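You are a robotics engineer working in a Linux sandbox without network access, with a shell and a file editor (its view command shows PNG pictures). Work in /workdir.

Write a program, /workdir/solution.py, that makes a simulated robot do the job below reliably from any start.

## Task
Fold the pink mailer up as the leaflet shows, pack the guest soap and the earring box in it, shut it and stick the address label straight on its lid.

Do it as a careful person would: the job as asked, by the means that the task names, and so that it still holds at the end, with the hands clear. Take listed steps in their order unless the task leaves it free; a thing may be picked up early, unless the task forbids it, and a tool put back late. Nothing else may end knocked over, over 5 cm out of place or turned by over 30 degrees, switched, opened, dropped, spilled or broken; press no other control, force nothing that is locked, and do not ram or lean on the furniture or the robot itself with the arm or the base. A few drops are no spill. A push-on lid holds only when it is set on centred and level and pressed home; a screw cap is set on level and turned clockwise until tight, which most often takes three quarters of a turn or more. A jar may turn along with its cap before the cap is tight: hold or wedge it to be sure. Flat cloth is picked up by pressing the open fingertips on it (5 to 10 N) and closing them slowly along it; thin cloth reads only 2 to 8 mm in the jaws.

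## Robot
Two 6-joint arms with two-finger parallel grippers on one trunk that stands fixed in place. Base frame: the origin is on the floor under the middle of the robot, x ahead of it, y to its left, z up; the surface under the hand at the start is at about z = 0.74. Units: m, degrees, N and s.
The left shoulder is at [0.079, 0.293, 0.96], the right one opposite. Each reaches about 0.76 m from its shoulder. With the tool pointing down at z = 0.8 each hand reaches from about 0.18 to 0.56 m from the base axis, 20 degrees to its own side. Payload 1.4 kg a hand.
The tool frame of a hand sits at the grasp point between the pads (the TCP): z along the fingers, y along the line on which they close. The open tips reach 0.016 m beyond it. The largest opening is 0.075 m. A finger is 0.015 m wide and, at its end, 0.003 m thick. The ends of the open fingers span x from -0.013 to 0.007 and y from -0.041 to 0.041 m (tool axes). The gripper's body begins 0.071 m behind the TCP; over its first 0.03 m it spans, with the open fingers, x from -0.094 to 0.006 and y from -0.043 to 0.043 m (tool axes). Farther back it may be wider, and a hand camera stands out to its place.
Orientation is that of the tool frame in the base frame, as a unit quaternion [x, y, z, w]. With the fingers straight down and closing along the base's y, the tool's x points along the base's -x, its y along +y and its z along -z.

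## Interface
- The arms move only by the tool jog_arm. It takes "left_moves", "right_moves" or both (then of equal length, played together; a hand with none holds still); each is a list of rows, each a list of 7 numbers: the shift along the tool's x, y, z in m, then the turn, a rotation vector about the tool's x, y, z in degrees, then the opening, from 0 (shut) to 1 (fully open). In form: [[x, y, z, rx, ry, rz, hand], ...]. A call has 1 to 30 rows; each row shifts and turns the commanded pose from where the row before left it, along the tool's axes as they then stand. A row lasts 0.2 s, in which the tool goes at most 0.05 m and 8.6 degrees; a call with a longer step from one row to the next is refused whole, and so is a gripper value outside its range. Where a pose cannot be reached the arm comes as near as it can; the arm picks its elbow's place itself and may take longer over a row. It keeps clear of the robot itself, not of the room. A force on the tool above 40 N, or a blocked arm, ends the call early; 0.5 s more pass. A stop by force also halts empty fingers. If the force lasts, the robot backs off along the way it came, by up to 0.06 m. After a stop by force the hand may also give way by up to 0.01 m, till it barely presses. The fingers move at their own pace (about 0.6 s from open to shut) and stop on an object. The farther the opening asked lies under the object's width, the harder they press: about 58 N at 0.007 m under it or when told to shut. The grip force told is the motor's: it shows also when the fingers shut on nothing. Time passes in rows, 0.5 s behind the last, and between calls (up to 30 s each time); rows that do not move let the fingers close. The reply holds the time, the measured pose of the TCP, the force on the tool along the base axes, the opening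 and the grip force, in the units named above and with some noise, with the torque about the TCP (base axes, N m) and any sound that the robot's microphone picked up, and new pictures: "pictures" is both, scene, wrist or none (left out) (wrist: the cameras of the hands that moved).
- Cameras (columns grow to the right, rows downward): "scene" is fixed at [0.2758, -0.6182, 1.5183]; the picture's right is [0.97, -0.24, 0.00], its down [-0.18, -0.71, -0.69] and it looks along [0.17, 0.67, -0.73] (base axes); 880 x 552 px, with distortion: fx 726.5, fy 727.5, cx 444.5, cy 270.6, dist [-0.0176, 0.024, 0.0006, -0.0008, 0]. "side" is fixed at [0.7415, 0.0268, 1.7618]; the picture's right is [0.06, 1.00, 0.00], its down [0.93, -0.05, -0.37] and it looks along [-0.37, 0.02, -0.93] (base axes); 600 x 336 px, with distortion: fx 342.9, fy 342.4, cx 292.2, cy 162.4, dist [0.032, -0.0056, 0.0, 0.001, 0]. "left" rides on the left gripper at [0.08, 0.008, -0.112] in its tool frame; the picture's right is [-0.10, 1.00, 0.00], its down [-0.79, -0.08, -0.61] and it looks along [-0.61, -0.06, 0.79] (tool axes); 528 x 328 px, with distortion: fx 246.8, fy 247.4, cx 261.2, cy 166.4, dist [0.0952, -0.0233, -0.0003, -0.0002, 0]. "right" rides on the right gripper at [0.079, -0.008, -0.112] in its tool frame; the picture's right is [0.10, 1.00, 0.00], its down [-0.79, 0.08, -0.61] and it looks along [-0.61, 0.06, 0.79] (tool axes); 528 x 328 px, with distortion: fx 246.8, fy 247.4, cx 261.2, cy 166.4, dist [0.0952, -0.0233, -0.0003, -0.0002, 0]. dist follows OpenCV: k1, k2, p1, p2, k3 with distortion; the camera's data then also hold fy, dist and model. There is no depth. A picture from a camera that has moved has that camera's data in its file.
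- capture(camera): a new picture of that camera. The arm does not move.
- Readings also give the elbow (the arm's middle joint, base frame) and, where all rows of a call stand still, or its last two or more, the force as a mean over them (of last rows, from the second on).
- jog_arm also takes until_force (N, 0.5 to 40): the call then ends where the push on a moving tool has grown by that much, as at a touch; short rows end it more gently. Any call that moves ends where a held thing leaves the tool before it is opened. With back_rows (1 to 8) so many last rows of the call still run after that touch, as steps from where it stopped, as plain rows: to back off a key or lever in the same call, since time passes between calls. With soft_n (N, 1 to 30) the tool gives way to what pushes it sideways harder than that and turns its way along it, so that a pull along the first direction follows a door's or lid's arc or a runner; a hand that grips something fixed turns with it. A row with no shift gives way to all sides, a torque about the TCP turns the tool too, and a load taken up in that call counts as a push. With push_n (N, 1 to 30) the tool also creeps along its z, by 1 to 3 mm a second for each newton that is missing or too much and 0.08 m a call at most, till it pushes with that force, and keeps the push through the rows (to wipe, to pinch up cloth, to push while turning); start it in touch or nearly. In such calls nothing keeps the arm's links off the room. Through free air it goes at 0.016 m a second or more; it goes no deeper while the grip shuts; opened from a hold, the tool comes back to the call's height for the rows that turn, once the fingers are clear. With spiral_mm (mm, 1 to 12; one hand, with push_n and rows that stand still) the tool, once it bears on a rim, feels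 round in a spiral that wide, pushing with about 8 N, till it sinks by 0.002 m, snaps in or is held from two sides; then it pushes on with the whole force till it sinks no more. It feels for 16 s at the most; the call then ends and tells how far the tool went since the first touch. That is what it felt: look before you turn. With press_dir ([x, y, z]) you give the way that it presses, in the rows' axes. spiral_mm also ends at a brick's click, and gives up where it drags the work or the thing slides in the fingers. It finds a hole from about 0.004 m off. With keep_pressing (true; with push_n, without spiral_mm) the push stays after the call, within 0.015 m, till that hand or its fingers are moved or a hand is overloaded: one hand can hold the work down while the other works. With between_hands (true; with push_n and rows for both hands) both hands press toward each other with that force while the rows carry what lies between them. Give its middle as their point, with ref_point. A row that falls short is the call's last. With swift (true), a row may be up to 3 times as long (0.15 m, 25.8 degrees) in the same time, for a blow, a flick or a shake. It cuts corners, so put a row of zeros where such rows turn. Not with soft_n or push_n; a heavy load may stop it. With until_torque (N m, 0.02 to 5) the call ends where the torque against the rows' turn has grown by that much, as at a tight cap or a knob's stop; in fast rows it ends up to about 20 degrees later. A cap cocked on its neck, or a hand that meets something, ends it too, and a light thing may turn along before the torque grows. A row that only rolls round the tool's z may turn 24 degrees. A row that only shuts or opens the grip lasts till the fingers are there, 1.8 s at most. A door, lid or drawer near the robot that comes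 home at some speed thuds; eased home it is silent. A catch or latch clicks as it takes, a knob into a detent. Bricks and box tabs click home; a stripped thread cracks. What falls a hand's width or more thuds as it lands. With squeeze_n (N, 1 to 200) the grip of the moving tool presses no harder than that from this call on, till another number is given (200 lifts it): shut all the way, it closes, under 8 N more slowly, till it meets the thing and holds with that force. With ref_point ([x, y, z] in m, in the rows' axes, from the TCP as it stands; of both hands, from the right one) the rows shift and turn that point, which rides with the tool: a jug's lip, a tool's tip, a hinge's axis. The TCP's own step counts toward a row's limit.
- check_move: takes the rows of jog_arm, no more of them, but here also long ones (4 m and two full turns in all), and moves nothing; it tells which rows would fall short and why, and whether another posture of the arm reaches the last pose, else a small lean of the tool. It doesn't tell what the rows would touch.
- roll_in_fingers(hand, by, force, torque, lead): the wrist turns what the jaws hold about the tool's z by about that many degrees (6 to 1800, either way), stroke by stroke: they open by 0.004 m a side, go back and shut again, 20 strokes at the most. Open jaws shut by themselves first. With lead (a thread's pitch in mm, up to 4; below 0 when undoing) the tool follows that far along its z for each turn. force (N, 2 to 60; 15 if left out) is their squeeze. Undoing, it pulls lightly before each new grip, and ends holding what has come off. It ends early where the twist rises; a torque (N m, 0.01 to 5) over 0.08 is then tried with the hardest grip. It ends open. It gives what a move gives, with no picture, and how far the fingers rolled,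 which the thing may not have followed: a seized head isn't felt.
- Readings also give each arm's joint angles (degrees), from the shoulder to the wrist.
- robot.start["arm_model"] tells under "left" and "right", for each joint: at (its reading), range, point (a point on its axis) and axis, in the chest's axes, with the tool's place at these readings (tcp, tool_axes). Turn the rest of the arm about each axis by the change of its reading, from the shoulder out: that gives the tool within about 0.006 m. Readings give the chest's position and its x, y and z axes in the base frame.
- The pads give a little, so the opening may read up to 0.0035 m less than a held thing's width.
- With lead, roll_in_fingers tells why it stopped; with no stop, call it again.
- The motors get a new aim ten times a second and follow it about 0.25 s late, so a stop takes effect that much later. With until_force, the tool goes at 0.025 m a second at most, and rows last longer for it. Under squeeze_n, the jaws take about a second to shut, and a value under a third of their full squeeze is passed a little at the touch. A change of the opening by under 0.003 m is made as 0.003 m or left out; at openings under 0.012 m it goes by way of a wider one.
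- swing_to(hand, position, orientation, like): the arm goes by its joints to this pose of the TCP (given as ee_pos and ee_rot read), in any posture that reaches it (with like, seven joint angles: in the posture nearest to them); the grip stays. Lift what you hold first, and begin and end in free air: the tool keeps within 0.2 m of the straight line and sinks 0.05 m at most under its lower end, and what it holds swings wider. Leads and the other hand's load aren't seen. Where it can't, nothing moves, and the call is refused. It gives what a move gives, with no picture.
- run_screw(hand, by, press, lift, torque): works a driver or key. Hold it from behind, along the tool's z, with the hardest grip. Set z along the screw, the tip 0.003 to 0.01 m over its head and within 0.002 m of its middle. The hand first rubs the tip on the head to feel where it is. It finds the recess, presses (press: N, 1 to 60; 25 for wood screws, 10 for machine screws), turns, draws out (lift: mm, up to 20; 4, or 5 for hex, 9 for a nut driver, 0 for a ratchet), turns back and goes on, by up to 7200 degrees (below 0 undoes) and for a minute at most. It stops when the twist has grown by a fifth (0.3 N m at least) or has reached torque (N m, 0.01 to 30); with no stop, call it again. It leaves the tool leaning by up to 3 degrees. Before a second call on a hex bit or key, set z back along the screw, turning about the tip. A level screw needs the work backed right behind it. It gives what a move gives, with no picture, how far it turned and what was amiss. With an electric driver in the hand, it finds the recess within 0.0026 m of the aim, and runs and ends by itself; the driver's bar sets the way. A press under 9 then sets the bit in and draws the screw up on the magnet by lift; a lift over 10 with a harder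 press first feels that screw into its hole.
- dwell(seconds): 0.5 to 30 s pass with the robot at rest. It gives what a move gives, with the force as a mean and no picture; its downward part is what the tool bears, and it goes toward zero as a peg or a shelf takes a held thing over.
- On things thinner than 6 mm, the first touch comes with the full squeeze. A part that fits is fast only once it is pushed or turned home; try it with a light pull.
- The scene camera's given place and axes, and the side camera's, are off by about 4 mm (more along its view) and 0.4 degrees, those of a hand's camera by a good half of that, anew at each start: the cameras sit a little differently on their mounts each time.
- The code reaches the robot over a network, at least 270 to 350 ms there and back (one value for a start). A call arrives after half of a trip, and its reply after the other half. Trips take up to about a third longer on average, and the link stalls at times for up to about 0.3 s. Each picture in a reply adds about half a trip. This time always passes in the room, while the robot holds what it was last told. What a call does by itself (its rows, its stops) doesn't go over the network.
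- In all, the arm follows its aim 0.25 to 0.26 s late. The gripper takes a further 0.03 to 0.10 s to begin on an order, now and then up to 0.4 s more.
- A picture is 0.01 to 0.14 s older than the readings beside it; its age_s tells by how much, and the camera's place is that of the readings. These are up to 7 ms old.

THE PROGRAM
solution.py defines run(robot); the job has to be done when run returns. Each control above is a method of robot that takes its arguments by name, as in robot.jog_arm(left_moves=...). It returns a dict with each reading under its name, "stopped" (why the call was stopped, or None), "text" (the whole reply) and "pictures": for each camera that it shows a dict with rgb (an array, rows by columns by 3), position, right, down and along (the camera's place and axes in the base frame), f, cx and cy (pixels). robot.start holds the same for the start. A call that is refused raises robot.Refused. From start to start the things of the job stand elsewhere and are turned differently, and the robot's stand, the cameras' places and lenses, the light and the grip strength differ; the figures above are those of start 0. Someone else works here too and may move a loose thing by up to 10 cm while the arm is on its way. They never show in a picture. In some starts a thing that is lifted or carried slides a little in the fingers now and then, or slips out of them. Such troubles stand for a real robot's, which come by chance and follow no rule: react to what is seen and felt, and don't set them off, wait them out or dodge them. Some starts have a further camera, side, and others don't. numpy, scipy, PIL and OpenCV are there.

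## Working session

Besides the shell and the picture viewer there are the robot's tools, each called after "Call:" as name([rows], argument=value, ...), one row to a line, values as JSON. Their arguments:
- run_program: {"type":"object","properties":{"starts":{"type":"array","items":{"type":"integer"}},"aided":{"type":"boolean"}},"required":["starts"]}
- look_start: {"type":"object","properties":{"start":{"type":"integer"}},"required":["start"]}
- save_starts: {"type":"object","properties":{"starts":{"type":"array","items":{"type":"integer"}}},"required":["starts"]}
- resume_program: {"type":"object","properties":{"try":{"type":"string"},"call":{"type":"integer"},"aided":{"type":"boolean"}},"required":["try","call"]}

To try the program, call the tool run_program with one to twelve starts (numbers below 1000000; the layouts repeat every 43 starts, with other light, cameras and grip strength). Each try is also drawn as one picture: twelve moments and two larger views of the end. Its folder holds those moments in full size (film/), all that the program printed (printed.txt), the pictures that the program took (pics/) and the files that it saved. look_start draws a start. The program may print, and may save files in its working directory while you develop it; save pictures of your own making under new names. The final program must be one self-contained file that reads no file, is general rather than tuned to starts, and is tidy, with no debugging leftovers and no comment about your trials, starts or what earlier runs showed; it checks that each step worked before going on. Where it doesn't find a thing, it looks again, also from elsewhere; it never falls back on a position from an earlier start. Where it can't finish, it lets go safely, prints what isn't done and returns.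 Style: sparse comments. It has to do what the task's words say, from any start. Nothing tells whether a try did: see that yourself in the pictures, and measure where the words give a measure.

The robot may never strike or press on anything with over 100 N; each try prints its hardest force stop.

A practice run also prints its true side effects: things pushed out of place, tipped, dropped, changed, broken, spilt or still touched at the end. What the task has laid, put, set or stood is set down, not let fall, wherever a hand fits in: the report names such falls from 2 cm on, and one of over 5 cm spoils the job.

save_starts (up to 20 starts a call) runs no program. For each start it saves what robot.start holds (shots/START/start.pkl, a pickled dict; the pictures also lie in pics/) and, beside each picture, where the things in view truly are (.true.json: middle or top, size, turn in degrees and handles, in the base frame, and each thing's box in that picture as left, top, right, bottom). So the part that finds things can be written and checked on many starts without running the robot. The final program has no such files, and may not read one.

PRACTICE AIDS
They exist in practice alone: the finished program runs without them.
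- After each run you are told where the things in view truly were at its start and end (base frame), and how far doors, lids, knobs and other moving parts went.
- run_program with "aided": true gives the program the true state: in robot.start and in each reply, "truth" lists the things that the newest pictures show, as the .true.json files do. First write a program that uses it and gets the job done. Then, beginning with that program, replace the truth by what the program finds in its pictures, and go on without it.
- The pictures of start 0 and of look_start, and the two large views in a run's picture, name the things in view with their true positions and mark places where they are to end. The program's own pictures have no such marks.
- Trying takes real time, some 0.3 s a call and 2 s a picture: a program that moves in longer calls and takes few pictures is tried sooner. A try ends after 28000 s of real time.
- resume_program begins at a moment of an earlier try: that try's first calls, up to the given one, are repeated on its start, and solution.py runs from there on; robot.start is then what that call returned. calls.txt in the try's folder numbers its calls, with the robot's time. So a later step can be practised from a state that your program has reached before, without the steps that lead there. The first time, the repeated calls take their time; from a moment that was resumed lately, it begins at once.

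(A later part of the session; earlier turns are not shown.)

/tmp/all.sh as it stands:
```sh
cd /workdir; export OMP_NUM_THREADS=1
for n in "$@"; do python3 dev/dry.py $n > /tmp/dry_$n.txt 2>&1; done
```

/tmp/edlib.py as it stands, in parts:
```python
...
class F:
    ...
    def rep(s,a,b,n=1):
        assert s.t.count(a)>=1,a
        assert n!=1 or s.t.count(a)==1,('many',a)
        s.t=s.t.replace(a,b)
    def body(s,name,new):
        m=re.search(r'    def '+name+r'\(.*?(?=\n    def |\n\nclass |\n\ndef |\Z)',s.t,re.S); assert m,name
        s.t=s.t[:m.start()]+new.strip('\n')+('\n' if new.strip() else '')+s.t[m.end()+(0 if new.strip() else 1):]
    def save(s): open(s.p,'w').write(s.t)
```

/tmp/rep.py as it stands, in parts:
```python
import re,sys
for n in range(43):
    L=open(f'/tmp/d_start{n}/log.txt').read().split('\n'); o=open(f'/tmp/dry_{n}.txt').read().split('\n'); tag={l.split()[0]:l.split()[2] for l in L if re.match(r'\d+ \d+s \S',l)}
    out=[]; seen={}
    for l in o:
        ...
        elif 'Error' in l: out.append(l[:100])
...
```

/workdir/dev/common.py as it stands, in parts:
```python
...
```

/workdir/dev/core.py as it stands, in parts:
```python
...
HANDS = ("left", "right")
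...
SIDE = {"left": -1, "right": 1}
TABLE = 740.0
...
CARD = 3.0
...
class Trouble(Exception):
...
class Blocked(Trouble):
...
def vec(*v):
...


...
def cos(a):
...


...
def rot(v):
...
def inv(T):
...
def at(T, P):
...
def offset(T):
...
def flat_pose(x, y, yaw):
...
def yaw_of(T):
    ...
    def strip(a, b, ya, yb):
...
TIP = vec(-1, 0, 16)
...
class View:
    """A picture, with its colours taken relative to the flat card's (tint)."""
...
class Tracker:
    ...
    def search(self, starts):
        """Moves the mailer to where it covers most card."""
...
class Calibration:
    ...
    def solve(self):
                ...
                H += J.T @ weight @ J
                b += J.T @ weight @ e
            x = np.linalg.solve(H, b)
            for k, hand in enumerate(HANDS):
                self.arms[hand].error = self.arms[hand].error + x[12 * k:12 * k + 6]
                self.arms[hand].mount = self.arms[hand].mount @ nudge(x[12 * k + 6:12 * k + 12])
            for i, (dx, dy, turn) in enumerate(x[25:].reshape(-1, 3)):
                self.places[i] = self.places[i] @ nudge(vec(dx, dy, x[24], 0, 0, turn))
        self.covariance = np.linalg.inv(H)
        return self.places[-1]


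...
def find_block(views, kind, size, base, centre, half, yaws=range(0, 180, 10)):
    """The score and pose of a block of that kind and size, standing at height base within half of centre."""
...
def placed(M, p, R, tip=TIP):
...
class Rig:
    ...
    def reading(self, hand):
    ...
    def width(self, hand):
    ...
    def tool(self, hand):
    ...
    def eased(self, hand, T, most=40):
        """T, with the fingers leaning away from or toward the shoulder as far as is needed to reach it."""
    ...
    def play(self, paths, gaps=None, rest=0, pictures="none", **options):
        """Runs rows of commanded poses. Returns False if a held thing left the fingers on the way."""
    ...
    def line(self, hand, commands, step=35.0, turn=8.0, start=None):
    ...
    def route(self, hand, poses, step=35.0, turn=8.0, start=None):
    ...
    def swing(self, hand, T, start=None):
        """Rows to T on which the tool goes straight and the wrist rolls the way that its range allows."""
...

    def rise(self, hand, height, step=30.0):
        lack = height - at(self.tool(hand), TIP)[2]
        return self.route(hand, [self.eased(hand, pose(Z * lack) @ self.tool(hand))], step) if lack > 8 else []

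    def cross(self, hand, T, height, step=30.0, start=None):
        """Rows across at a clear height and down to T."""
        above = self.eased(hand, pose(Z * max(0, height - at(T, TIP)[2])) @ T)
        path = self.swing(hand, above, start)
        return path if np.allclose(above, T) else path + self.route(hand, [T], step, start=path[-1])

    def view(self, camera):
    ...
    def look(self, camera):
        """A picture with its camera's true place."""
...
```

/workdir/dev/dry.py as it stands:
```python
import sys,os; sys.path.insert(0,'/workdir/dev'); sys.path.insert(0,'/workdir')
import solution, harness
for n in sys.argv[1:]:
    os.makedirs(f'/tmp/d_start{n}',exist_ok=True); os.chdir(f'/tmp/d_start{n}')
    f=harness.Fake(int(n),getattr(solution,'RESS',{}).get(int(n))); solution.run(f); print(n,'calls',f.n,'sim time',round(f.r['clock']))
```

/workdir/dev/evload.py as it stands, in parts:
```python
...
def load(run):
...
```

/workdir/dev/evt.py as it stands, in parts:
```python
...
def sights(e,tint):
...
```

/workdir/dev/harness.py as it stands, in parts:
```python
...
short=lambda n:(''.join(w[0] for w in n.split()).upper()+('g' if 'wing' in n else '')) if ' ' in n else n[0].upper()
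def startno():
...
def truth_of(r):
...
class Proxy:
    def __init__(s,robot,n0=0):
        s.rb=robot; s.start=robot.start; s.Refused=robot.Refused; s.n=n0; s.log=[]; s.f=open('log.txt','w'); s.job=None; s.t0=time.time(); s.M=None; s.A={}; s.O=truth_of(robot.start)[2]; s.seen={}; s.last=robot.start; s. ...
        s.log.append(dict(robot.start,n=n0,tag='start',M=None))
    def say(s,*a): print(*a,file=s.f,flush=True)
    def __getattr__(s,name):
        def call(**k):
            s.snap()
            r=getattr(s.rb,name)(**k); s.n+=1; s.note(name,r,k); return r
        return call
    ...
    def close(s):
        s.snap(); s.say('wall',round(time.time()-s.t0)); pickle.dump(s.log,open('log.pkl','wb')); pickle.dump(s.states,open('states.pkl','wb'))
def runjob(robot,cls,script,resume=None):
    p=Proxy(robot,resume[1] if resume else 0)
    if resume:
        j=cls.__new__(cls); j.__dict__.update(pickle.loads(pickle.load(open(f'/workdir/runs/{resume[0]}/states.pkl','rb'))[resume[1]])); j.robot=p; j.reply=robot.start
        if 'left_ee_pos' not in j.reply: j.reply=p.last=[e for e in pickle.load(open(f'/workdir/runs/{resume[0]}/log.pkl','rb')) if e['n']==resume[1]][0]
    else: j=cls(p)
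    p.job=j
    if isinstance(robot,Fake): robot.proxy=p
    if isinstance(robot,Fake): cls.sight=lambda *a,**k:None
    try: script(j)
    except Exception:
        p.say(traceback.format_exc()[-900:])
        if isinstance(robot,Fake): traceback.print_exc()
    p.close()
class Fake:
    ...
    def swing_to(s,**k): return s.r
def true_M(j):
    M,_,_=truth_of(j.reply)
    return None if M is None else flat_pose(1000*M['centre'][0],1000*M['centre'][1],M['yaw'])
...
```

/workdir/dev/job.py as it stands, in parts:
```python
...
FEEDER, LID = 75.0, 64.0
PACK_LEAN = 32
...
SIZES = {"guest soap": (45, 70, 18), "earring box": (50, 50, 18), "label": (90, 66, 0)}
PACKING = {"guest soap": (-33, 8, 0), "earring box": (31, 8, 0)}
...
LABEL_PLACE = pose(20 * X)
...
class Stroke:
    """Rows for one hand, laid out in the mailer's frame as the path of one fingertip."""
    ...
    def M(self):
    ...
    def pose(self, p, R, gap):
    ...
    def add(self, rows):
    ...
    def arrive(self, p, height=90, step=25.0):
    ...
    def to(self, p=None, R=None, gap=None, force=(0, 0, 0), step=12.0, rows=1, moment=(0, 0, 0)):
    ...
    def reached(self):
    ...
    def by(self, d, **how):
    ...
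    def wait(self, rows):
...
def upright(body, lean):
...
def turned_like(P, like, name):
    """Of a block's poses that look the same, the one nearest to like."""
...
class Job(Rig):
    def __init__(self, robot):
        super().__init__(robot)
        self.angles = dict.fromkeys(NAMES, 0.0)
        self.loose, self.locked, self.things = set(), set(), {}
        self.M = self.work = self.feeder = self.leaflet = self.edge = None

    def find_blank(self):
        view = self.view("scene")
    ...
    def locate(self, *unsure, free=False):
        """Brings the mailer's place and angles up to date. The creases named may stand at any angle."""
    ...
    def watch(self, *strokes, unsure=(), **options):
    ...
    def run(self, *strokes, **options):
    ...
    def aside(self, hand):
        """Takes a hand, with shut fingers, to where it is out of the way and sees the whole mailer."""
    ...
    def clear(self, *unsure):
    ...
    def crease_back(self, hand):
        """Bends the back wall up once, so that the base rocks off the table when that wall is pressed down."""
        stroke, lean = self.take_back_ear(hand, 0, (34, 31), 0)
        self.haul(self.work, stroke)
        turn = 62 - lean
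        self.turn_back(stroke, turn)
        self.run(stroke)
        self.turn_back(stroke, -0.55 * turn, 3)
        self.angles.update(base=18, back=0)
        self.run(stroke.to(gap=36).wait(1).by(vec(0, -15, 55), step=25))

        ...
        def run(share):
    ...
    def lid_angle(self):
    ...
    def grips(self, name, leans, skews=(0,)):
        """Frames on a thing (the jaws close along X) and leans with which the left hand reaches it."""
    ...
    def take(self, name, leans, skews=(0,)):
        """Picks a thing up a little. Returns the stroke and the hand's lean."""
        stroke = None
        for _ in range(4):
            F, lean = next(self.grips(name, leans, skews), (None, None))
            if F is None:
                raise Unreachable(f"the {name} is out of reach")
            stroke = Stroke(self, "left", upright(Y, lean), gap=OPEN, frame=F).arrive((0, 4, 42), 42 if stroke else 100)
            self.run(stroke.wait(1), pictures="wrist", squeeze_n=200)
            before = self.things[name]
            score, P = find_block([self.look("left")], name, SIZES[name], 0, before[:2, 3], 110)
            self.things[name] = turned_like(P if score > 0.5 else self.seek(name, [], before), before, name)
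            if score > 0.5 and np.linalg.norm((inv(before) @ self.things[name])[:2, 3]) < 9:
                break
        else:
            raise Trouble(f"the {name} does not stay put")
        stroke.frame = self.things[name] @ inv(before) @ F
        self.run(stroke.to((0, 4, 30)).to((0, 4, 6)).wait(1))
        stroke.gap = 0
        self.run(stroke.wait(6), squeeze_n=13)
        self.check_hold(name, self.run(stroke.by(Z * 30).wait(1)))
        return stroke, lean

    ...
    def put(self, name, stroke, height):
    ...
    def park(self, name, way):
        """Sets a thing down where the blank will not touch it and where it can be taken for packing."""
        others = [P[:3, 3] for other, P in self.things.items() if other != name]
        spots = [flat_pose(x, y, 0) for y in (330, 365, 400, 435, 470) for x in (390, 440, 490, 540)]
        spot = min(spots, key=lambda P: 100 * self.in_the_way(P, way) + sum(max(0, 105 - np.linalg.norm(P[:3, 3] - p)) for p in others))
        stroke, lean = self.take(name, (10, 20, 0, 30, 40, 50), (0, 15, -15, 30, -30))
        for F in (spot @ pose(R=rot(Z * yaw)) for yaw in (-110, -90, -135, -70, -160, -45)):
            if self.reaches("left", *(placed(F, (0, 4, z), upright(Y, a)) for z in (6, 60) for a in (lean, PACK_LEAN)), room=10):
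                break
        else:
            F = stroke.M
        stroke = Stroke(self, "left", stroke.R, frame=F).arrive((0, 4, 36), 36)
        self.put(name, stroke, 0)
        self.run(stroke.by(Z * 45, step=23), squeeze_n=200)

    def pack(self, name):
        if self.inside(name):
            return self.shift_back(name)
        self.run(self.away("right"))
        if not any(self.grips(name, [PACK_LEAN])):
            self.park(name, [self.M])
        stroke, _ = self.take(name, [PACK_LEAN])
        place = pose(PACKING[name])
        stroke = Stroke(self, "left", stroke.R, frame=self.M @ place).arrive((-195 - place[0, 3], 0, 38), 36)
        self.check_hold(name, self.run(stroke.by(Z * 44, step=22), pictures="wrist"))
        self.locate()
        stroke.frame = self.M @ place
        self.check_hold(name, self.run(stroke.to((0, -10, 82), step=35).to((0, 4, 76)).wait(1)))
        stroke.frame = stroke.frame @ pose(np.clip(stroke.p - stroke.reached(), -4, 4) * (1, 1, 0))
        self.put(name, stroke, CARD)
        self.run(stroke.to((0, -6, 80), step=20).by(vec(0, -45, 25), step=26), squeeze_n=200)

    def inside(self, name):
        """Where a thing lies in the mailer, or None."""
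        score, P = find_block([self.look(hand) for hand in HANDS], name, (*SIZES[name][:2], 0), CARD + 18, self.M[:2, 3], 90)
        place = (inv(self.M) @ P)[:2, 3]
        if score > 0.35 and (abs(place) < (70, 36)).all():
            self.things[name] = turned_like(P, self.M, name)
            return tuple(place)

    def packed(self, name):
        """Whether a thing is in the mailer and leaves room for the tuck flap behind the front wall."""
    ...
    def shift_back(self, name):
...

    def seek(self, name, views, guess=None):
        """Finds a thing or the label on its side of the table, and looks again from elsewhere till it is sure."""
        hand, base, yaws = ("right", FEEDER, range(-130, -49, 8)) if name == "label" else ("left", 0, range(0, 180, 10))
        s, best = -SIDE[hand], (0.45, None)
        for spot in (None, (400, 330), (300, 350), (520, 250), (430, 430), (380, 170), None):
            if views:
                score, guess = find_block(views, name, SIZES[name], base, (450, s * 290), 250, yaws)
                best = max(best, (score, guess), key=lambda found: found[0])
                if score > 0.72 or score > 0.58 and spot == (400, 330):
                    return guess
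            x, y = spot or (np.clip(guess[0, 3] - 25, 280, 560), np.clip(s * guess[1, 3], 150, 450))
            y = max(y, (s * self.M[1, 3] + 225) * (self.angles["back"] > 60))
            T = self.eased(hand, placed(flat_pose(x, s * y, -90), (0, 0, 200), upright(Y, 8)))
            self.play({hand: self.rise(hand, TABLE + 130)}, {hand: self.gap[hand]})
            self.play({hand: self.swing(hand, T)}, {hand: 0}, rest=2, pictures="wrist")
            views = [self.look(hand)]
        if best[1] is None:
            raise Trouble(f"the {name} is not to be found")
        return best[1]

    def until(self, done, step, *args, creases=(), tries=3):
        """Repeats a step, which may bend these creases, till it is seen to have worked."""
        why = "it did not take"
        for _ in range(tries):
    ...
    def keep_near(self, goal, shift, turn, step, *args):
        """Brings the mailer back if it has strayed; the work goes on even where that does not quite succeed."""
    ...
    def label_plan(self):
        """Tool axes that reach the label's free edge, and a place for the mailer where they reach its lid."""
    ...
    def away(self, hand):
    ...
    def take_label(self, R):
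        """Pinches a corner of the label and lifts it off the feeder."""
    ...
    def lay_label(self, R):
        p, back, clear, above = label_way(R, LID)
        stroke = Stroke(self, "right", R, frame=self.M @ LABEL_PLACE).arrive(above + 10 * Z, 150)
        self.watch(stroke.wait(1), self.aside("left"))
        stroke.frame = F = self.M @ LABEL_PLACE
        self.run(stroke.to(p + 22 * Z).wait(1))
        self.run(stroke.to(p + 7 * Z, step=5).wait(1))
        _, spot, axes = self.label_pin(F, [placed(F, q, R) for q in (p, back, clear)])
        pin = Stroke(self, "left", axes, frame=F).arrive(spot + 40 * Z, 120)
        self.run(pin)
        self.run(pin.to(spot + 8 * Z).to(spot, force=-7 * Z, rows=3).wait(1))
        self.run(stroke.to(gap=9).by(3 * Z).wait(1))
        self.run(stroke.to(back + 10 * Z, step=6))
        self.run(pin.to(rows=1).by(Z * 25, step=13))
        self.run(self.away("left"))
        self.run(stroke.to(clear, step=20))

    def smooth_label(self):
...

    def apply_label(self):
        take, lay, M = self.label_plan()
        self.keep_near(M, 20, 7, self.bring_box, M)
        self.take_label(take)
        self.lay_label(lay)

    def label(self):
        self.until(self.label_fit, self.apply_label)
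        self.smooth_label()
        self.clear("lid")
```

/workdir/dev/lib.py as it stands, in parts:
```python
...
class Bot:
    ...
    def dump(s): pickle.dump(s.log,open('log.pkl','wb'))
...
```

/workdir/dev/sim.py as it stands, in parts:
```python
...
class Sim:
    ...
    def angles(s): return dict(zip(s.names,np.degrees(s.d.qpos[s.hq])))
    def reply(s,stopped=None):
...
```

```bash
cd /workdir; cp dev/job.py dev/job_ctx18a.py; cp dev/core.py dev/core_ctx18a.py; cat /tmp/edlib.py; cat > /tmp/ed8.py <<'E'
import re
def sub(s,a,b,n=1):
    assert s.count(a)>=1,a
    assert n==0 or s.count(a)==n,(a,s.count(a))
    return s.replace(a,b)
def setm(s,name,new):
    m=re.search(rf'    def {name}\(.*?(?=\n    def |\n\n\n|\Z)',s,re.S); assert m,name
    return s[:m.start()]+new.strip('\n')+('\n' if s[m.end():].startswith('\n    def') or m.end()==len(s) else '')+s[m.end():]
s=open('/workdir/dev/job.py').read()
s=setm(s,'seek','''
    def seek(self, name, views, guess=None):
        """Finds a thing or the label on its side of the table, and looks again from elsewhere till it is sure."""
        hand, base, yaws = ("right", FEEDER, range(-130, -49, 8)) if name == "label" else ("left", 0, range(0, 180, 10))
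        s, best = -SIDE[hand], (0.45, None)
        find = lambda views: find_block(views, name, SIZES[name], base, (450, s * 290), 250, yaws)
        if views:
            score, guess = find(views)
            if score > 0.72:
                return guess
        above = np.clip(guess[0, 3] - 25, 280, 560), np.clip(s * guess[1, 3], 150, 450)
        for x, y in (above, (400, 330), (300, 350), (520, 250), (430, 430), (380, 170)):
            y = max(y, (s * self.M[1, 3] + 225) * (self.angles["back"] > 60))
            T = self.eased(hand, placed(flat_pose(x, s * y, -90), (0, 0, 200), upright(Y, 8)))
            self.play({hand: self.rise(hand, TABLE + 130)}, {hand: self.gap[hand]})
            self.play({hand: self.swing(hand, T)}, {hand: 0}, rest=2, pictures="wrist")
            best = max(best, find([self.look(hand)]), key=lambda found: found[0])
            if best[0] > 0.58:
                break
        if best[1] is None:
            raise Trouble(f"the {name} is not to be found")
        return best[1]
''')
s=sub(s,'''        stroke = None
        for _ in range(4):
            F, lean = next''','''        score = 0
        for _ in range(4):
            F, lean = next''')
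s=sub(s,'''.arrive((0, 4, 42), 42 if stroke else 100)''','''.arrive((0, 4, 42), 42 if score > 0.5 else 100)''')
s=setm(s,'pack','''
    def pack(self, name):
        if self.inside(name):
            return self.shift_back(name)
        self.run(self.away("right"))
        if not any(self.grips(name, [PACK_LEAN])):
            self.park(name, [self.M])
        taken, _ = self.take(name, [PACK_LEAN])
        try:
            self.lay_in(name, taken.R)
        except (Blocked, Unreachable):
            if self.holds(name):
                self.put(name, taken.arrive((0, 4, 36), 85), 0)
            raise

    def lay_in(self, name, R):
        place = pose(PACKING[name])
        stroke = Stroke(self, "left", R, frame=self.M @ place).arrive((-195 - place[0, 3], 0, 38), 36)
        self.check_hold(name, self.run(stroke.by(Z * 44, step=22), pictures="wrist"))
        self.locate()
        stroke.frame = self.M @ place
        self.check_hold(name, self.run(stroke.to((0, -10, 82), step=35).to((0, 4, 76)).wait(1)))
        stroke.frame = stroke.frame @ pose(np.clip(stroke.p - stroke.reached(), -4, 4) * (1, 1, 0))
        self.put(name, stroke, CARD)
        self.run(stroke.to((0, -6, 80), step=20).by(vec(0, -45, 25), step=26), squeeze_n=200)
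''')
s=setm(s,'check_hold','''
    def holds(self, name):
        return self.gap["left"] < 10 and abs(self.width("left") - SIZES[name][0] - 2) < 8

    def check_hold(self, name, kept):
        if not kept or not self.holds(name):
            raise Trouble(f"the {name} is not in the fingers")
''')
open('/workdir/dev/job.py','w').write(s)
c=open('/workdir/dev/core.py').read()
c=setm(c,'rise','''
    def rise(self, hand, height, step=30.0):
        lack = height - at(self.tool(hand), TIP)[2]
        if lack < 8:
            return []
        try:
            return self.route(hand, [self.eased(hand, pose(Z * lack) @ self.tool(hand))], step)
        except Unreachable:
            return self.line(hand, [pose(Z * lack) @ self.reading(hand)], step)
''')
c=sub(c,'''        self.covariance = np.linalg.inv(H)\n''','')
open('/workdir/dev/core.py','w').write(c)
E
python3 /tmp/ed8.py; grep -n "def note" dev/*.py | head; sed -n '/def seek/,/def until/p' dev/job.py | head -30
```

```text
import re
class F:
    def __init__(s,p): s.p='/workdir/dev/'+p; s.t=open(s.p).read()
    def rep(s,a,b,n=1):
        assert s.t.count(a)>=1,a
        assert n!=1 or s.t.count(a)==1,('many',a)
        s.t=s.t.replace(a,b)
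    def body(s,name,new):
        m=re.search(r'    def '+name+r'\(.*?(?=\n    def |\n\nclass |\n\ndef |\Z)',s.t,re.S); assert m,name
        s.t=s.t[:m.start()]+new.strip('\n')+('\n' if new.strip() else '')+s.t[m.end()+(0 if new.strip() else 1):]
    def save(s): open(s.p,'w').write(s.t)
dev/exp.py:20:    def note(s,r,tag=''):
dev/first.py:9:    def note(j,e):
dev/first_ctx16.py:9:    def note(j,e):
dev/harness.py:54:    def note(s,name,r,k):
dev/lib.py:23:    def note(s,r,tag=''):
    def seek(self, name, views, guess=None):
        """Finds a thing or the label on its side of the table, and looks again from elsewhere till it is sure."""
        hand, base, yaws = ("right", FEEDER, range(-130, -49, 8)) if name == "label" else ("left", 0, range(0, 180, 10))
        s, best = -SIDE[hand], (0.45, None)
        find = lambda views: find_block(views, name, SIZES[name], base, (450, s * 290), 250, yaws)
        if views:
            score, guess = find(views)
            if score > 0.72:
                return guess
        above = np.clip(guess[0, 3] - 25, 280, 560), np.clip(s * guess[1, 3], 150, 450)
        for x, y in (above, (400, 330), (300, 350), (520, 250), (430, 430), (380, 170)):
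            y = max(y, (s * self.M[1, 3] + 225) * (self.angles["back"] > 60))
            T = self.eased(hand, placed(flat_pose(x, s * y, -90), (0, 0, 200), upright(Y, 8)))
            self.play({hand: self.rise(hand, TABLE + 130)}, {hand: self.gap[hand]})
            self.play({hand: self.swing(hand, T)}, {hand: 0}, rest=2, pictures="wrist")
            best = max(best, find([self.look(hand)]), key=lambda found: found[0])
            if best[0] > 0.58:
                break
        if best[1] is None:
            raise Trouble(f"the {name} is not to be found")
        return best[1]

    def until(self, done, step, *args, creases=(), tries=3):
```

```bash
cd /workdir; for r in runs/055_start*; do grep -l lay_label $r/log.txt; done; python3 dev/show.py 055_start87 'label|put|pack|take' | tail -42 | cut -c1-200
```

```text
runs/055_start96/log.txt
== 055_start87
10 29s take:694 l[-306 241 44] F[0 -8 0] w75 M(7,-0,-3) 
11 31s take:700 l[-306 238 10] F[0 -7 2] w75 M(7,-0,-3) 
12 35s take:702 l[-306 242 8] F[-1 8 3] w44 M(7,-0,-3) soap(-304,231,9,-83,t0) 
13 37s take:703 l[-305 239 32] F[0 -1 -2] w44 M(7,-0,-3) soap(-303,227,32,-83,t1) 
14 40s put:711 l[-374 203 8] F[-1 -2 4] w44 M(7,-0,-3) soap(-372,194,10,-100,t1) 
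15 43s put:712 l[-374 204 8] F[1 -6 1] w55 M(7,-0,-3) soap(-372,194,9,-100,t0) 
TROUBLE a pose is out of reach ['bring_blank:836', 'slide:808', 'to:69', 'joints_for:335']
## arranged for [360.  60.] -90 [353.2  46.8] -90
32 89s fold_back_ear:301 l[-49 76 4] F[-3 0 7] w0 r[99 71 44] F[0 5 1] w25 M(2,1,-4) STOP row 5 (right hand): the force on the tool passed its limit at 42 RBE=46
TROUBLE stopped in row 5 (right hand): the force on the tool passed its limit at 42 N (the readings are from after the ['fold_back_ear:301', 'run:195', 'play:591']
54 144s take_back_ear:403 r[87 85 33] F[3 -5 2] w2 M(12,2,-3) LBE=92 RBE=90
80 211s take_back_ear:403 r[86 72 44] F[3 -3 2] w2 M(13,6,-3,t11) B=23 F=92 LFE=-32 RFE=-32
101 269s take_back_ear:403 r[87 71 45] F[0 0 2] w2 M(11,5,-2,t23) F=84 LFE=92 RFE=96
## creased [359.3  64.2] -91
120 320s take_back_ear:403 l[-90 84 32] F[-2 -4 1] w2 M(11,2,-4,t23) LBE=90 LW=34 RW=34
125 334s take_back_ear:403 r[90 53 50] F[3 -3 2] w2 M(11,3,-3) B=47
160 412s stroke_side:508 l[-86 11 25] F[-2 -1 12] w11 M(15,1,-3) !! heard: click B=88 F=91 LFE=90 LI=99 LT=81 LW=90 RBE=68 RFE=81 RW=4
166 425s roll_side:480 r[244 14 21] F[-2 -1 -2] w0 M(14,1,-3) label(332,32,68,-23,t0) feeder(350,78,37,-23,t0) STOP row 15 (right hand): the force on the tool passed its limit at 4 B=90 RFE=96
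TROUBLE stopped in row 15 (right hand): the force on the tool passed its limit at 40 N (the readings are from after th ['build_walls:545', 'roll_side:480', 'run:195', 'play:591']
168 432s clear:224 l[-197 -51 150] F[1 -2 1] w75 M(14,1,-3) label(331,31,75,-23,t0) RW=10
## walls [405.3   9.6] -97
wall 2245
```

```bash
cd /workdir; cat > /tmp/ed9.py <<'E'
import sys; sys.path.insert(0,'/tmp')
from edlib import F
f=F('job.py')
f.body('apply_label','''
    def apply_label(self):
        take, lay, M = self.label_plan()
        self.keep_near(M, 20, 7, self.bring_box, M)
        self.take_label(take)
        self.lay_label(lay)
        self.laid = True
        self.clear("lid")
        self.smooth_label()
''')
f.body('label','''
    def label(self):
        self.until(lambda: self.laid and self.label_fit(), self.apply_label, creases=["lid"])
        x, y, turn = self.label_fit()
        if np.hypot(x, y) > 12 or abs(turn) > 5:
            raise Trouble(f"the label is {np.hypot(x, y):.0f} mm off and turned by {turn:.0f} degrees")
''')
f.rep('''self.M = self.work = self.feeder = self.leaflet = self.edge = None
''','''self.M = self.work = self.feeder = self.leaflet = self.edge = None
        self.laid = False
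''')
f.save()
E
python3 /tmp/ed9.py
cat > dev/first.py <<'E'
"dev top level: dry runs, and hybrid runs in which vision is logged against the truth"
import job
from job import *
from harness import *
fake=lambda j:isinstance(j.robot.rb,Fake)
TRUE={'label':'address label'}
def true_state(t,A):
    c=1000*np.array(t['centre']); A=dict(A)
    rock=t['tilt'] if t['tilt']>2 and c[2]>743.5 else 0; A['base']=rock
    if 'back' in A: A['back']-=rock
    return flat_pose(c[0],c[1],t['yaw'])@pose((0,-51.5*(1-cos(rock)),0)),A
class Dev:
    SWEEP=125; DWELL=2; bias=np.eye(4); HELP=True; presses=0
    def note(j,e):
        j.robot.say('TROUBLE',str(e)[:110],[f'{x.name}:{x.lineno}' for x in traceback.extract_tb(e.__traceback__)][1:5]); return e
    def truth(j,n):
        n=TRUE.get(n,n); t=j.robot.O.get(n) or common.load(startno()%43)[1][n]
        return j.bias@flat_pose(1000*t['centre'][0],1000*t['centre'][1],t['yaw'])@pose(R=rot(Z*90*(n=='guest soap')))
    def calibrate(j):
        ok=super().calibrate()
        if fake(j): return True
        t=j.robot.fresh.get('pink mailer')
        if t: j.bias=j.M@inv(true_state(t,{})[0]); j.robot.say('   calibrated',ok,'bias',offset(inv(true_state(t,{})[0])@j.M)[[0,1,2,5]],*[j.arms[h].error for h in HANDS])
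        return ok
    def locate(j,*unsure,free=False):
        if fake(j): j.loose|=set(unsure); return
        before=dict(j.angles); t0=time.process_time(); err=None
        try: super().locate(*unsure,free=free)
        except Trouble as e: err=e
        p=j.robot; t=p.fresh.get('pink mailer'); out=f"   see{'F' if free else ''} {j.share:.2f} {time.process_time()-t0:.1f}s"
        A=truth_of({'truth':p.fresh.values()})[1]
        if t:
            M,A=true_state(t,A); M=j.bias@M; d=offset(inv(M)@j.M)[[0,1,5]]; out+=f' {np.round(d).astype(int)}'
            if j.HELP and (np.hypot(*d[:2])>9 or abs(d[2])>5): j.M=M; out+=' HELPED'; err=None
        else: A.pop('back',0)
        for n,a in A.items():
            e=j.angles[n]-a
            if abs(e)>(4 if n in('back','lid','front') else 8):
                out+=f" {short(n) if n!='base' else 'R'}:{j.angles[n]:.0f}/{a:.0f}"
                if j.HELP and abs(e)>20 and (n in unsure or free and n in j.loose) and n!='base' and 'top' not in n and 'inner' not in n: j.angles[n]=a; out+='HELPED'
        p.say(out); p.sights.append(dict(n=p.n,before=before,unsure=unsure,free=free,M=j.M,angles=dict(j.angles)))
        if err: raise err
    def seek(j,name,views,guess=None):
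        if fake(j): return j.truth(name)
        return super().seek(name,views,guess)
    def inside(j,name):
        d=(inv(j.M)@(j.things[name] if fake(j) else j.truth(name)))[:2,3]; true=tuple(d) if (abs(d)<(70,36)).all() else None
        if fake(j): return true
        r=super().inside(name)
        if j.HELP and (bool(r)!=bool(true) or r and np.linalg.norm(d-r)>9): j.robot.say('   inside HELPED',r,true); j.things[name]=turned_like(j.truth(name),j.M,name); return true
        return r
    def label_fit(j):
        if fake(j): return (0,0,0)
        r=super().label_fit(); j.robot.say('   label fit',r and np.array(r),'true',offset(inv(j.M@LABEL_PLACE)@turned_like(j.truth('label'),j.M,'label'))[[0,1,5]]); return r
    def fold_tuck(j):
        j.SWEEP=(110,125)[startno()%2]; j.robot.say('   SWEEP',j.SWEEP)
        try: super().fold_tuck()
        finally: j.SWEEP=125
    def press_lid(j,*a):
        j.DWELL=(2,20,30,30)[min(j.presses,3)]; j.presses+=1; super().press_lid(*a)
def spy(j):
    old=job.find_block
    def find(views,kind,size,base,centre,half,*a):
        if fake(j): return 0.9,(j.feeder if kind=='label' else j.things[kind])
        s,P=old(views,kind,size,base,centre,half,*a); T=j.truth(kind)
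        j.robot.say(f'   find {kind.split()[-1]} {s:.2f}',np.round(offset(inv(T)@turned_like(P,T,kind))[[0,1,5]]).astype(int)); return s,P
    job.find_block=find
def faked(cls):
    "in dry runs the ops are taken to work"
    cls.sight=lambda *a,**k:True; cls.balance=lambda *a:0; cls.look=lambda j,h:View(j.robot.start['pictures']['scene'])
    cls.check_hold=lambda *a:0; cls.chase=lambda *a:0
    Stroke.rebase=lambda s,t=0:s; Stroke.stay=lambda s:0; Stroke.touched=lambda s,h:0; Stroke.reached=lambda s:s.p
    def wide(n,w):
        old=getattr(cls,n)
        def g(j,*a):
            j.width=lambda h:w(*a)
            try: return old(j,*a)
            finally: j.__dict__.pop('width',None)
        g.__name__=n; setattr(cls,n,g)
    wide('put',lambda n,*a:SIZES[n][0]); wide('fold_wing',lambda *a:6); wide('shut_lid',lambda *a:30)
    ol=cls.lock_side
    def lock(j,st): ol(j,st); j.locked.add(st.hand)
    cls.lock_side=lock
    of=cls.fold_front
    def ff(j,h): of(j,h); j.angles.update(base=15,back=0)
    ff.__name__='fold_front'; cls.fold_front=ff
STAGES=['prepare','arrange','make_creases','make_walls','fill','shut','label']
def script(j,frm=0,to=7):
    if fake(j) and not hasattr(type(j),'isfaked'): faked(type(j)); type(j).isfaked=1
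    spy(j)
    for n in STAGES[frm:to]:
        j.robot.force=n in getattr(j,'FORCE',())
        try: getattr(j,n)()
        except Trouble as e:
            j.note(e); j.robot.say('## FAILED',n)
            if not (n=='shut' and j.lid_angle()>72): return j.clear()
        j.robot.say('##','labelled' if n=='label' else n,f"{j.reply['clock']:.0f}s",j.M[:2,3],round(yaw_of(j.M)),*([j.edge,j.leaflet[:2,3]] if n=='prepare' else [j.work[:2,3]] if n=='arrange' else []))
E
python3 - <<'E'
import sys; sys.path.insert(0,'/tmp')
from edlib import F
f=F('harness.py')
f.rep("s.last=robot.start; s.states={}","s.last=robot.start; s.states={}; s.fresh={}; s.force=False; s.sights=[]")
f.rep("""            r=getattr(s.rb,name)(**k); s.n+=1; s.note(name,r,k); return r""","""            strip=s.force and name=='jog_arm' and k.get('pictures')=='none'
            if strip: k['pictures']='wrist'
            r=getattr(s.rb,name)(**k); s.n+=1
            if name!='capture': s.fresh={}
            s.fresh.update({t['name']:t for t in r.get('truth') or []})
            s.note(name,r,k); r=dict(r); r['pictures']={} if strip else dict(r.get('pictures') or {}); return r""")
f.rep("pickle.dump(s.states,open('states.pkl','wb'))","pickle.dump(s.states,open('states.pkl','wb')); pickle.dump(s.sights,open('sights.pkl','wb'))")
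f.rep("    if isinstance(robot,Fake): cls.sight=lambda *a,**k:None\n","")
f.t=f.t[:f.t.index('def true_M(j)')]
f.save()
E
cat > solution.py <<'E'
import sys; sys.path.insert(0,'/workdir/dev')
from first import *
class J(Dev,Job): FORCE=('make_walls','shut','label')
def run(robot): runjob(robot,J,script)
E
export OMP_NUM_THREADS=1; time python3 dev/dry.py 0 2>&1 | tail -30; grep -E '^(##|TROUBLE)' /tmp/d_start0/log.txt
```

```text
numpy/_core/fromnumeric.py:3860: RuntimeWarning: Mean of empty slice.
  return _methods._mean(a, axis=axis, dtype=dtype,
numpy/_core/_methods.py:144: RuntimeWarning: invalid value encountered in scalar divide
  ret = ret.dtype.type(ret / rcount)
0 calls 195 sim time 581
## prepare 21s [377.  -57.2] -69 227.0 [1008.  132.]
## arrange 54s [390.  50.] -90 [390.  50.]
## make_creases 208s [390.  50.] -90
## make_walls 359s [400.  10.] -95
## fill 417s [400.  10.] -95
## shut 502s [400.  10.] -95
## labelled 581s [490.   0.] -90
real	0m6.822s
user	0m6.651s
sys	0m0.113s
```

```bash
cd /workdir; sed -i 's/^import job$/import job,warnings; warnings.simplefilter("ignore")/' dev/first.py; time (sh /tmp/all.sh $(seq 0 2 42) & sh /tmp/all.sh $(seq 1 2 41); wait); python3 /tmp/rep.py
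```

```text
5 550 fold_back_ear23bofi raise_back-10fibo watch21fibo
8 655 a pose is out of reach ['build_walls:622', 'first_side:609', 'raise_back:519', 'turn_back:494']
14 600 a pose is out of reach ['build_walls:622', 'first_side:609', 'raise_back:519', 'turn_back:494']
27 596 watch18fij4
29 425 pack failed: the earring box is out of reach ['fill:1115', 'until:1058'] the earring box is out of reach ['pack:863', 'park:848', 'take:809']
30 608 a pose is out of reach ['build_walls:622', 'first_side:609', 'raise_back:519', 'turn_back:494']
real	2m26.753s
user	4m40.483s
sys	0m2.875s
```

```bash
cd /workdir; for n in 5 8 14 30 27 29; do echo "== $n"; grep -E '^(##|TROUBLE)' /tmp/d_start$n/log.txt | cut -c1-120; grep clearance /tmp/dry_$n.txt | head -5; done; grep -B8 -A3 TROUBLE /tmp/d_start8/log.txt | cut -c1-170 | head -20; python3 - <<'E'
import sys; sys.path.insert(0,'dev')
import common
for k in (29,):
    s,T=common.load(k)
    for n in('guest soap','earring box','pink mailer','label feeder'): print(T[n])
E
```

```text
== 5
## prepare 21s [340. 149.] -44 187.0 [678.  90.]
## arrange 37s [385. 130.] -90 [385. 130.]
## make_creases 187s [385. 130.] -90
## make_walls 340s [400.  10.] -95
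## fill 400s [400.  10.] -95
## shut 486s [400.  10.] -95
## labelled 550s [400.  10.] -95
call 15 clearance (23, 'body', 'finger', 9)
call 59 clearance (-10, 'finger', 'body', 6)
call 60 clearance (21, 'finger', 'body', 0)
== 8
## prepare 21s [338.2 -45.7] 111 182.0 [642.5 -84.3]
## arrange 96s [345. -30.] -90 [345. -30.]
## make_creases 249s [345. -30.] -90
TROUBLE a pose is out of reach ['build_walls:622', 'first_side:609', 'raise_back:519', 'turn_back:494']
## make_walls 417s [400.  10.] -95
## fill 490s [400.  10.] -95
## shut 575s [400.  10.] -95
## labelled 655s [450.   0.] -60
== 14
## prepare 21s [296.6  -8. ] -126 197.0 [612.2 -76.2]
## arrange 54s [345. -40.] -90 [345. -40.]
## make_creases 208s [345. -40.] -90
TROUBLE a pose is out of reach ['build_walls:622', 'first_side:609', 'raise_back:519', 'turn_back:494']
## make_walls 376s [400.  10.] -95
## fill 434s [400.  10.] -95
## shut 520s [400.  10.] -95
## labelled 600s [490.   0.] -90
== 30
## prepare 21s [ 270.  -119.3] -139 262.0 [588.1   9.9]
## arrange 60s [347. -10.] -90 [347. -10.]
## make_creases 214s [347. -10.] -90
TROUBLE a pose is out of reach ['build_walls:622', 'first_side:609', 'raise_back:519', 'turn_back:494']
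## make_walls 383s [400.  10.] -95
## fill 444s [400.  10.] -95
## shut 530s [400.  10.] -95
## labelled 608s [410.   0.] -45
== 27
## prepare 21s [323.5  85.7] -127 187.0 [972. 132.]
## arrange 55s [390. 110.] -90 [390. 110.]
## make_creases 206s [390. 110.] -90
## make_walls 358s [400.  70.] -95
## fill 434s [400.  70.] -95
## shut 519s [400.  70.] -95
## labelled 596s [450.   0.] -90
call 188 clearance (18, 'finger', 'j4', 5)
== 29
## prepare 21s [422. 104.] 166 192.0 [672.2 -19.8]
## arrange 71s [395.  60.] -90 [395.  60.]
## make_creases 224s [395.  60.] -90
## make_walls 376s [400.  10.] -95
TROUBLE the earring box is out of reach ['pack:863', 'park:848', 'take:809']
TROUBLE the earring box is out of reach ['pack:863', 'park:848', 'take:809']
TROUBLE the earring box is out of reach ['pack:863', 'park:848', 'take:809']
TROUBLE the earring box is out of reach ['pack:863', 'park:848', 'take:809']
TROUBLE pack failed: the earring box is out of reach ['fill:1115', 'until:1058']
## FAILED fill
74 246s crease_side:434 r[171.7   3.9 152. ] F[ 0  0 -1] w75.0 
75 249s retreat:277 l[-200.4  -37.8  167.1] F[ 0 -1  0] w0.0 r[200.4 -37.8 167.1] F[ 0  0 -1] w0.0 
## make_creases 249s [345. -30.] -90
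76 254s take_back_ear:466 l[-88.5  85.5  31. ] F[ 0 -1  0] w0.0 
77 260s watch:234 l[-90.9  44.1  44.9] F[ 0 -1  0] w0.0 
78 264s take_back_ear:466 r[88.5 53.7 47.4] F[ 0  0 -1] w0.0 
79 267s watch:234 l[-90.1  45.2  46.2] F[ 0 -1  0] w0.0 r[88.9 53.8 46.1] F[ 0  0 -1] w0.0 
80 269s raise_back:518 l[-128.5   92.1  100.7] F[ 0 -1  0] w36.0 
TROUBLE a pose is out of reach ['build_walls:622', 'first_side:609', 'raise_back:519', 'turn_back:494']
81 273s retreat:277 l[-200.4  -37.8  167.1] F[ 0 -1  0] w0.0 r[200.4 -37.8 167.1] F[ 0  0 -1] w0.0 
82 277s take_back_ear:466 l[-88.5  46.1  46.2] F[ 0 -1  0] w0.0 
83 280s watch:234 l[-88.9  46.9  44.1] F[ 0 -1  0] w0.0 
{'name': 'guest soap', 'centre': [0.341, 0.339, 0.749], 'size': [0.07, 0.045, 0.018], 'yaw': 145.0, 'tilt': 0, 'foot_top_z': [0.74, 0.758], 'box': [318, 17, 382, 85]}
{'name': 'earring box', 'centre': [0.24, 0.342, 0.749], 'size': [0.05, 0.05, 0.018], 'yaw': -66.0, 'tilt': 0, 'foot_top_z': [0.74, 0.758]}
{'name': 'pink mailer', 'centre': [0.415, 0.108, 0.741], 'size': [0.186, 0.103, 0.003], 'yaw': 166.0, 'tilt': 0, 'foot_top_z': [0.74, 0.743], 'box': [165, 31, 239, 152]}Traceback (most recent call last):
  File "<stdin>", line 5, in <module>
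KeyError: 'label feeder'
```

```bash
cd /workdir; python3 - <<'E'
import sys; sys.path.insert(0,'/tmp')
from edlib import F
f=F('job.py')
f.rep("(10, 20, 0, 30, 40, 50), (0, 15","(10, 20, 0, 30, -12, 40, -24, 50), (0, 15")
f.save()
f=F('first.py')
f.rep("    ol=cls.lock_side\n","""    oh=cls.haul
    def haul(j,g,*S):
        keep=[(s.p,s.R) for s in S]; oh(j,g,*S)
        for s,k in zip(S,keep): s.p,s.R=k
    cls.haul=haul
    ol=cls.lock_side
""")
f.save()
E
(sh /tmp/all.sh 5 8 14 & sh /tmp/all.sh 27 29 30; wait); python3 /tmp/rep.py; grep -E '^18[5-9] ' /tmp/d_start27/log.txt
```

```text
5 549 fold_back_ear23bofi
27 596 watch18fij4
185 545s take_label:1177 r[217.3  -8.2  77.6] F[0 0 0] w0.0 
186 547s take_label:1178 r[217.3  -8.2 105.6] F[0 0 0] w0.0 
187 549s take_label:1179 r[217.3  -8.2 132.6] F[0 0 0] w0.0 
188 552s watch:234 l[-180.2  -72.   197.8] F[ 1 -1  1] w0.0 r[ -8.2 -19.8 123.1] F[0 0 0] w0.0 
189 553s lay_label:1186 r[ -8.2 -19.8  90.1] F[0 0 0] w0.0 
```

```bash
cd /workdir; python3 - <<'E'
import sys; sys.path.insert(0,'/tmp')
from edlib import F
f=F('job.py')
f.rep('''        self.watch(stroke.wait(1), self.aside("left"))
''','''        self.run(stroke)
        self.watch(self.aside("left"), stroke.wait(1))
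''')
f.save()
E
cat > /tmp/smoke.py <<'E'
import sys,os; sys.path.insert(0,'/workdir/dev'); sys.path.insert(0,'/workdir')
import first, job, harness
from first import *
real=job.find_block
class S(Dev,Job):
    def real(j,f,*a,**k):
        keep=(j.M,dict(j.angles),set(j.loose),dict(j.things)); j.look=lambda h:Rig.look(j,h); fb=job.find_block; job.find_block=real
        try: r=f(j,*a,**k)
        except Trouble as e: r=e
        finally: del j.look; job.find_block=fb
        j.M,j.angles,j.loose,j.things=keep; return r
    def locate(j,*u,free=False):
        t=time.time(); r=j.real(Job.locate,*u,free=free); print('locate',u,free,round(j.share,2),r,round(time.time()-t,1)); j.loose|=set(u)
    def inside(j,n): print('inside',j.real(Job.inside,n)); return super().inside(n)
    def label_fit(j): print('fit',j.real(Job.label_fit)); return super().label_fit()
    def seek(j,n,v,g=None): print('seek',n,j.real(Job.seek,n,v,g),j.truth(n)[:2,3]); return j.truth(n)
os.makedirs('/tmp/d_start27',exist_ok=True); os.chdir('/tmp/d_start27')
f=Fake(27); runjob(f,S,script)
E
export OMP_NUM_THREADS=1; time timeout 500 python3 /tmp/smoke.py 2>&1 | grep -v '^ \[' | cut -c1-150 | tail -70; tail -3 /tmp/d_start27/log.txt
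```

```text
seek guest soap [[ -0.9  -0.5   0.  275.3]
seek earring box [[  0.3  -1.    0.  391.4]
seek label [[  -0.3    0.9    0.   456.9]
locate () True 0.65 None 0.0
locate () True 0.65 None 0.0
locate () False 0.85 None 0.2
locate () True 0.65 None 0.2
locate () False 0.85 None 0.2
locate ('right back ear',) True 0.64 None 0.4
locate () False 0.69 None 0.2
locate ('left back ear',) True 0.44 None 3.9
locate ('base', 'back') True 0.4 None 4.3
locate () False 0.67 None 0.1
locate ('front',) False 0.67 None 0.3
locate ('front',) False 0.19 None 0.3
locate ('front', 'left front ear', 'right front ear', 'base', 'back') True 0.55 None 6.4
locate () False 0.29 None 0.2
locate ('left front ear', 'base', 'back') True 0.21 the mailer is not to be seen 5.4
locate () False 0.17 None 0.2
locate ('right front ear', 'base', 'back') True 0.21 the mailer is not to be seen 5.4
locate () False 0.21 None 0.2
locate ('left wall', 'base', 'back') True 0.25 the mailer is not to be seen 4.9
locate () False 0.19 None 0.2
locate ('right wall', 'base', 'back') True 0.2 the mailer is not to be seen 4.9
locate ('back',) False 0.14 None 0.4
locate () False 0.17 None 0.2
locate ('back', 'lid') False 0.15 None 1.1
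locate () False 0.13 None 0.2
locate () False 0.13 None 0.2
locate ('left wall',) False 0.15 None 0.4
locate () False 0.13 None 0.2
locate ('right wall',) False 0.1 None 0.3
locate () False 0.12 None 0.2
locate () False 0.13 None 0.1
locate ('left wall', 'left top', 'left inner', 'right wall', 'right top', 'right inner', 'lid', 'base', 'back') True 0.18 the mailer is not to be seen
inside None
inside None
locate () False 0.13 None 0.1
locate () True 0.13 the mailer is not to be seen 3.3
inside None
inside None
inside None
locate () False 0.13 None 0.1
locate () True 0.13 the mailer is not to be seen 3.4
inside None
locate () False 0.13 None 0.1
locate ('tuck', 'lid', 'left wing', 'right wing') True 0.2 the mailer is not to be seen 6.2
locate () False 0.12 None 0.2
locate () False 0.14 None 0.2
locate () False 0.1 None 0.2
locate ('lid', 'tuck', 'left wing', 'right wing') True 0.2 the mailer is not to be seen 5.7
locate ('lid',) False 0.11 None 0.4
locate ('lid', 'tuck') True 0.15 the mailer is not to be seen 4.6
locate () False 0.14 None 0.2
locate () False 0.13 None 0.2
locate () True 0.18 the mailer is not to be seen 3.7
locate () False 0.13 None 0.2
locate ('lid',) True 0.18 the mailer is not to be seen 4.2
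locate ('lid',) True 0.18 the mailer is not to be seen 4.2
fit None
fit None
419 602s look:915 
## labelled 602s [450.   0.] -90
wall 93
real	1m33.839s
user	1m33.492s
sys	0m0.312s
```

```bash
cd /workdir; export OMP_NUM_THREADS=1; python3 dev/dry.py 27 | tail -3; cat solution.py
```

```text
27 calls 202 sim time 598
import sys; sys.path.insert(0,'/workdir/dev')
from first import *
class J(Dev,Job): FORCE=('make_walls','shut','label')
def run(robot): runjob(robot,J,script)
```

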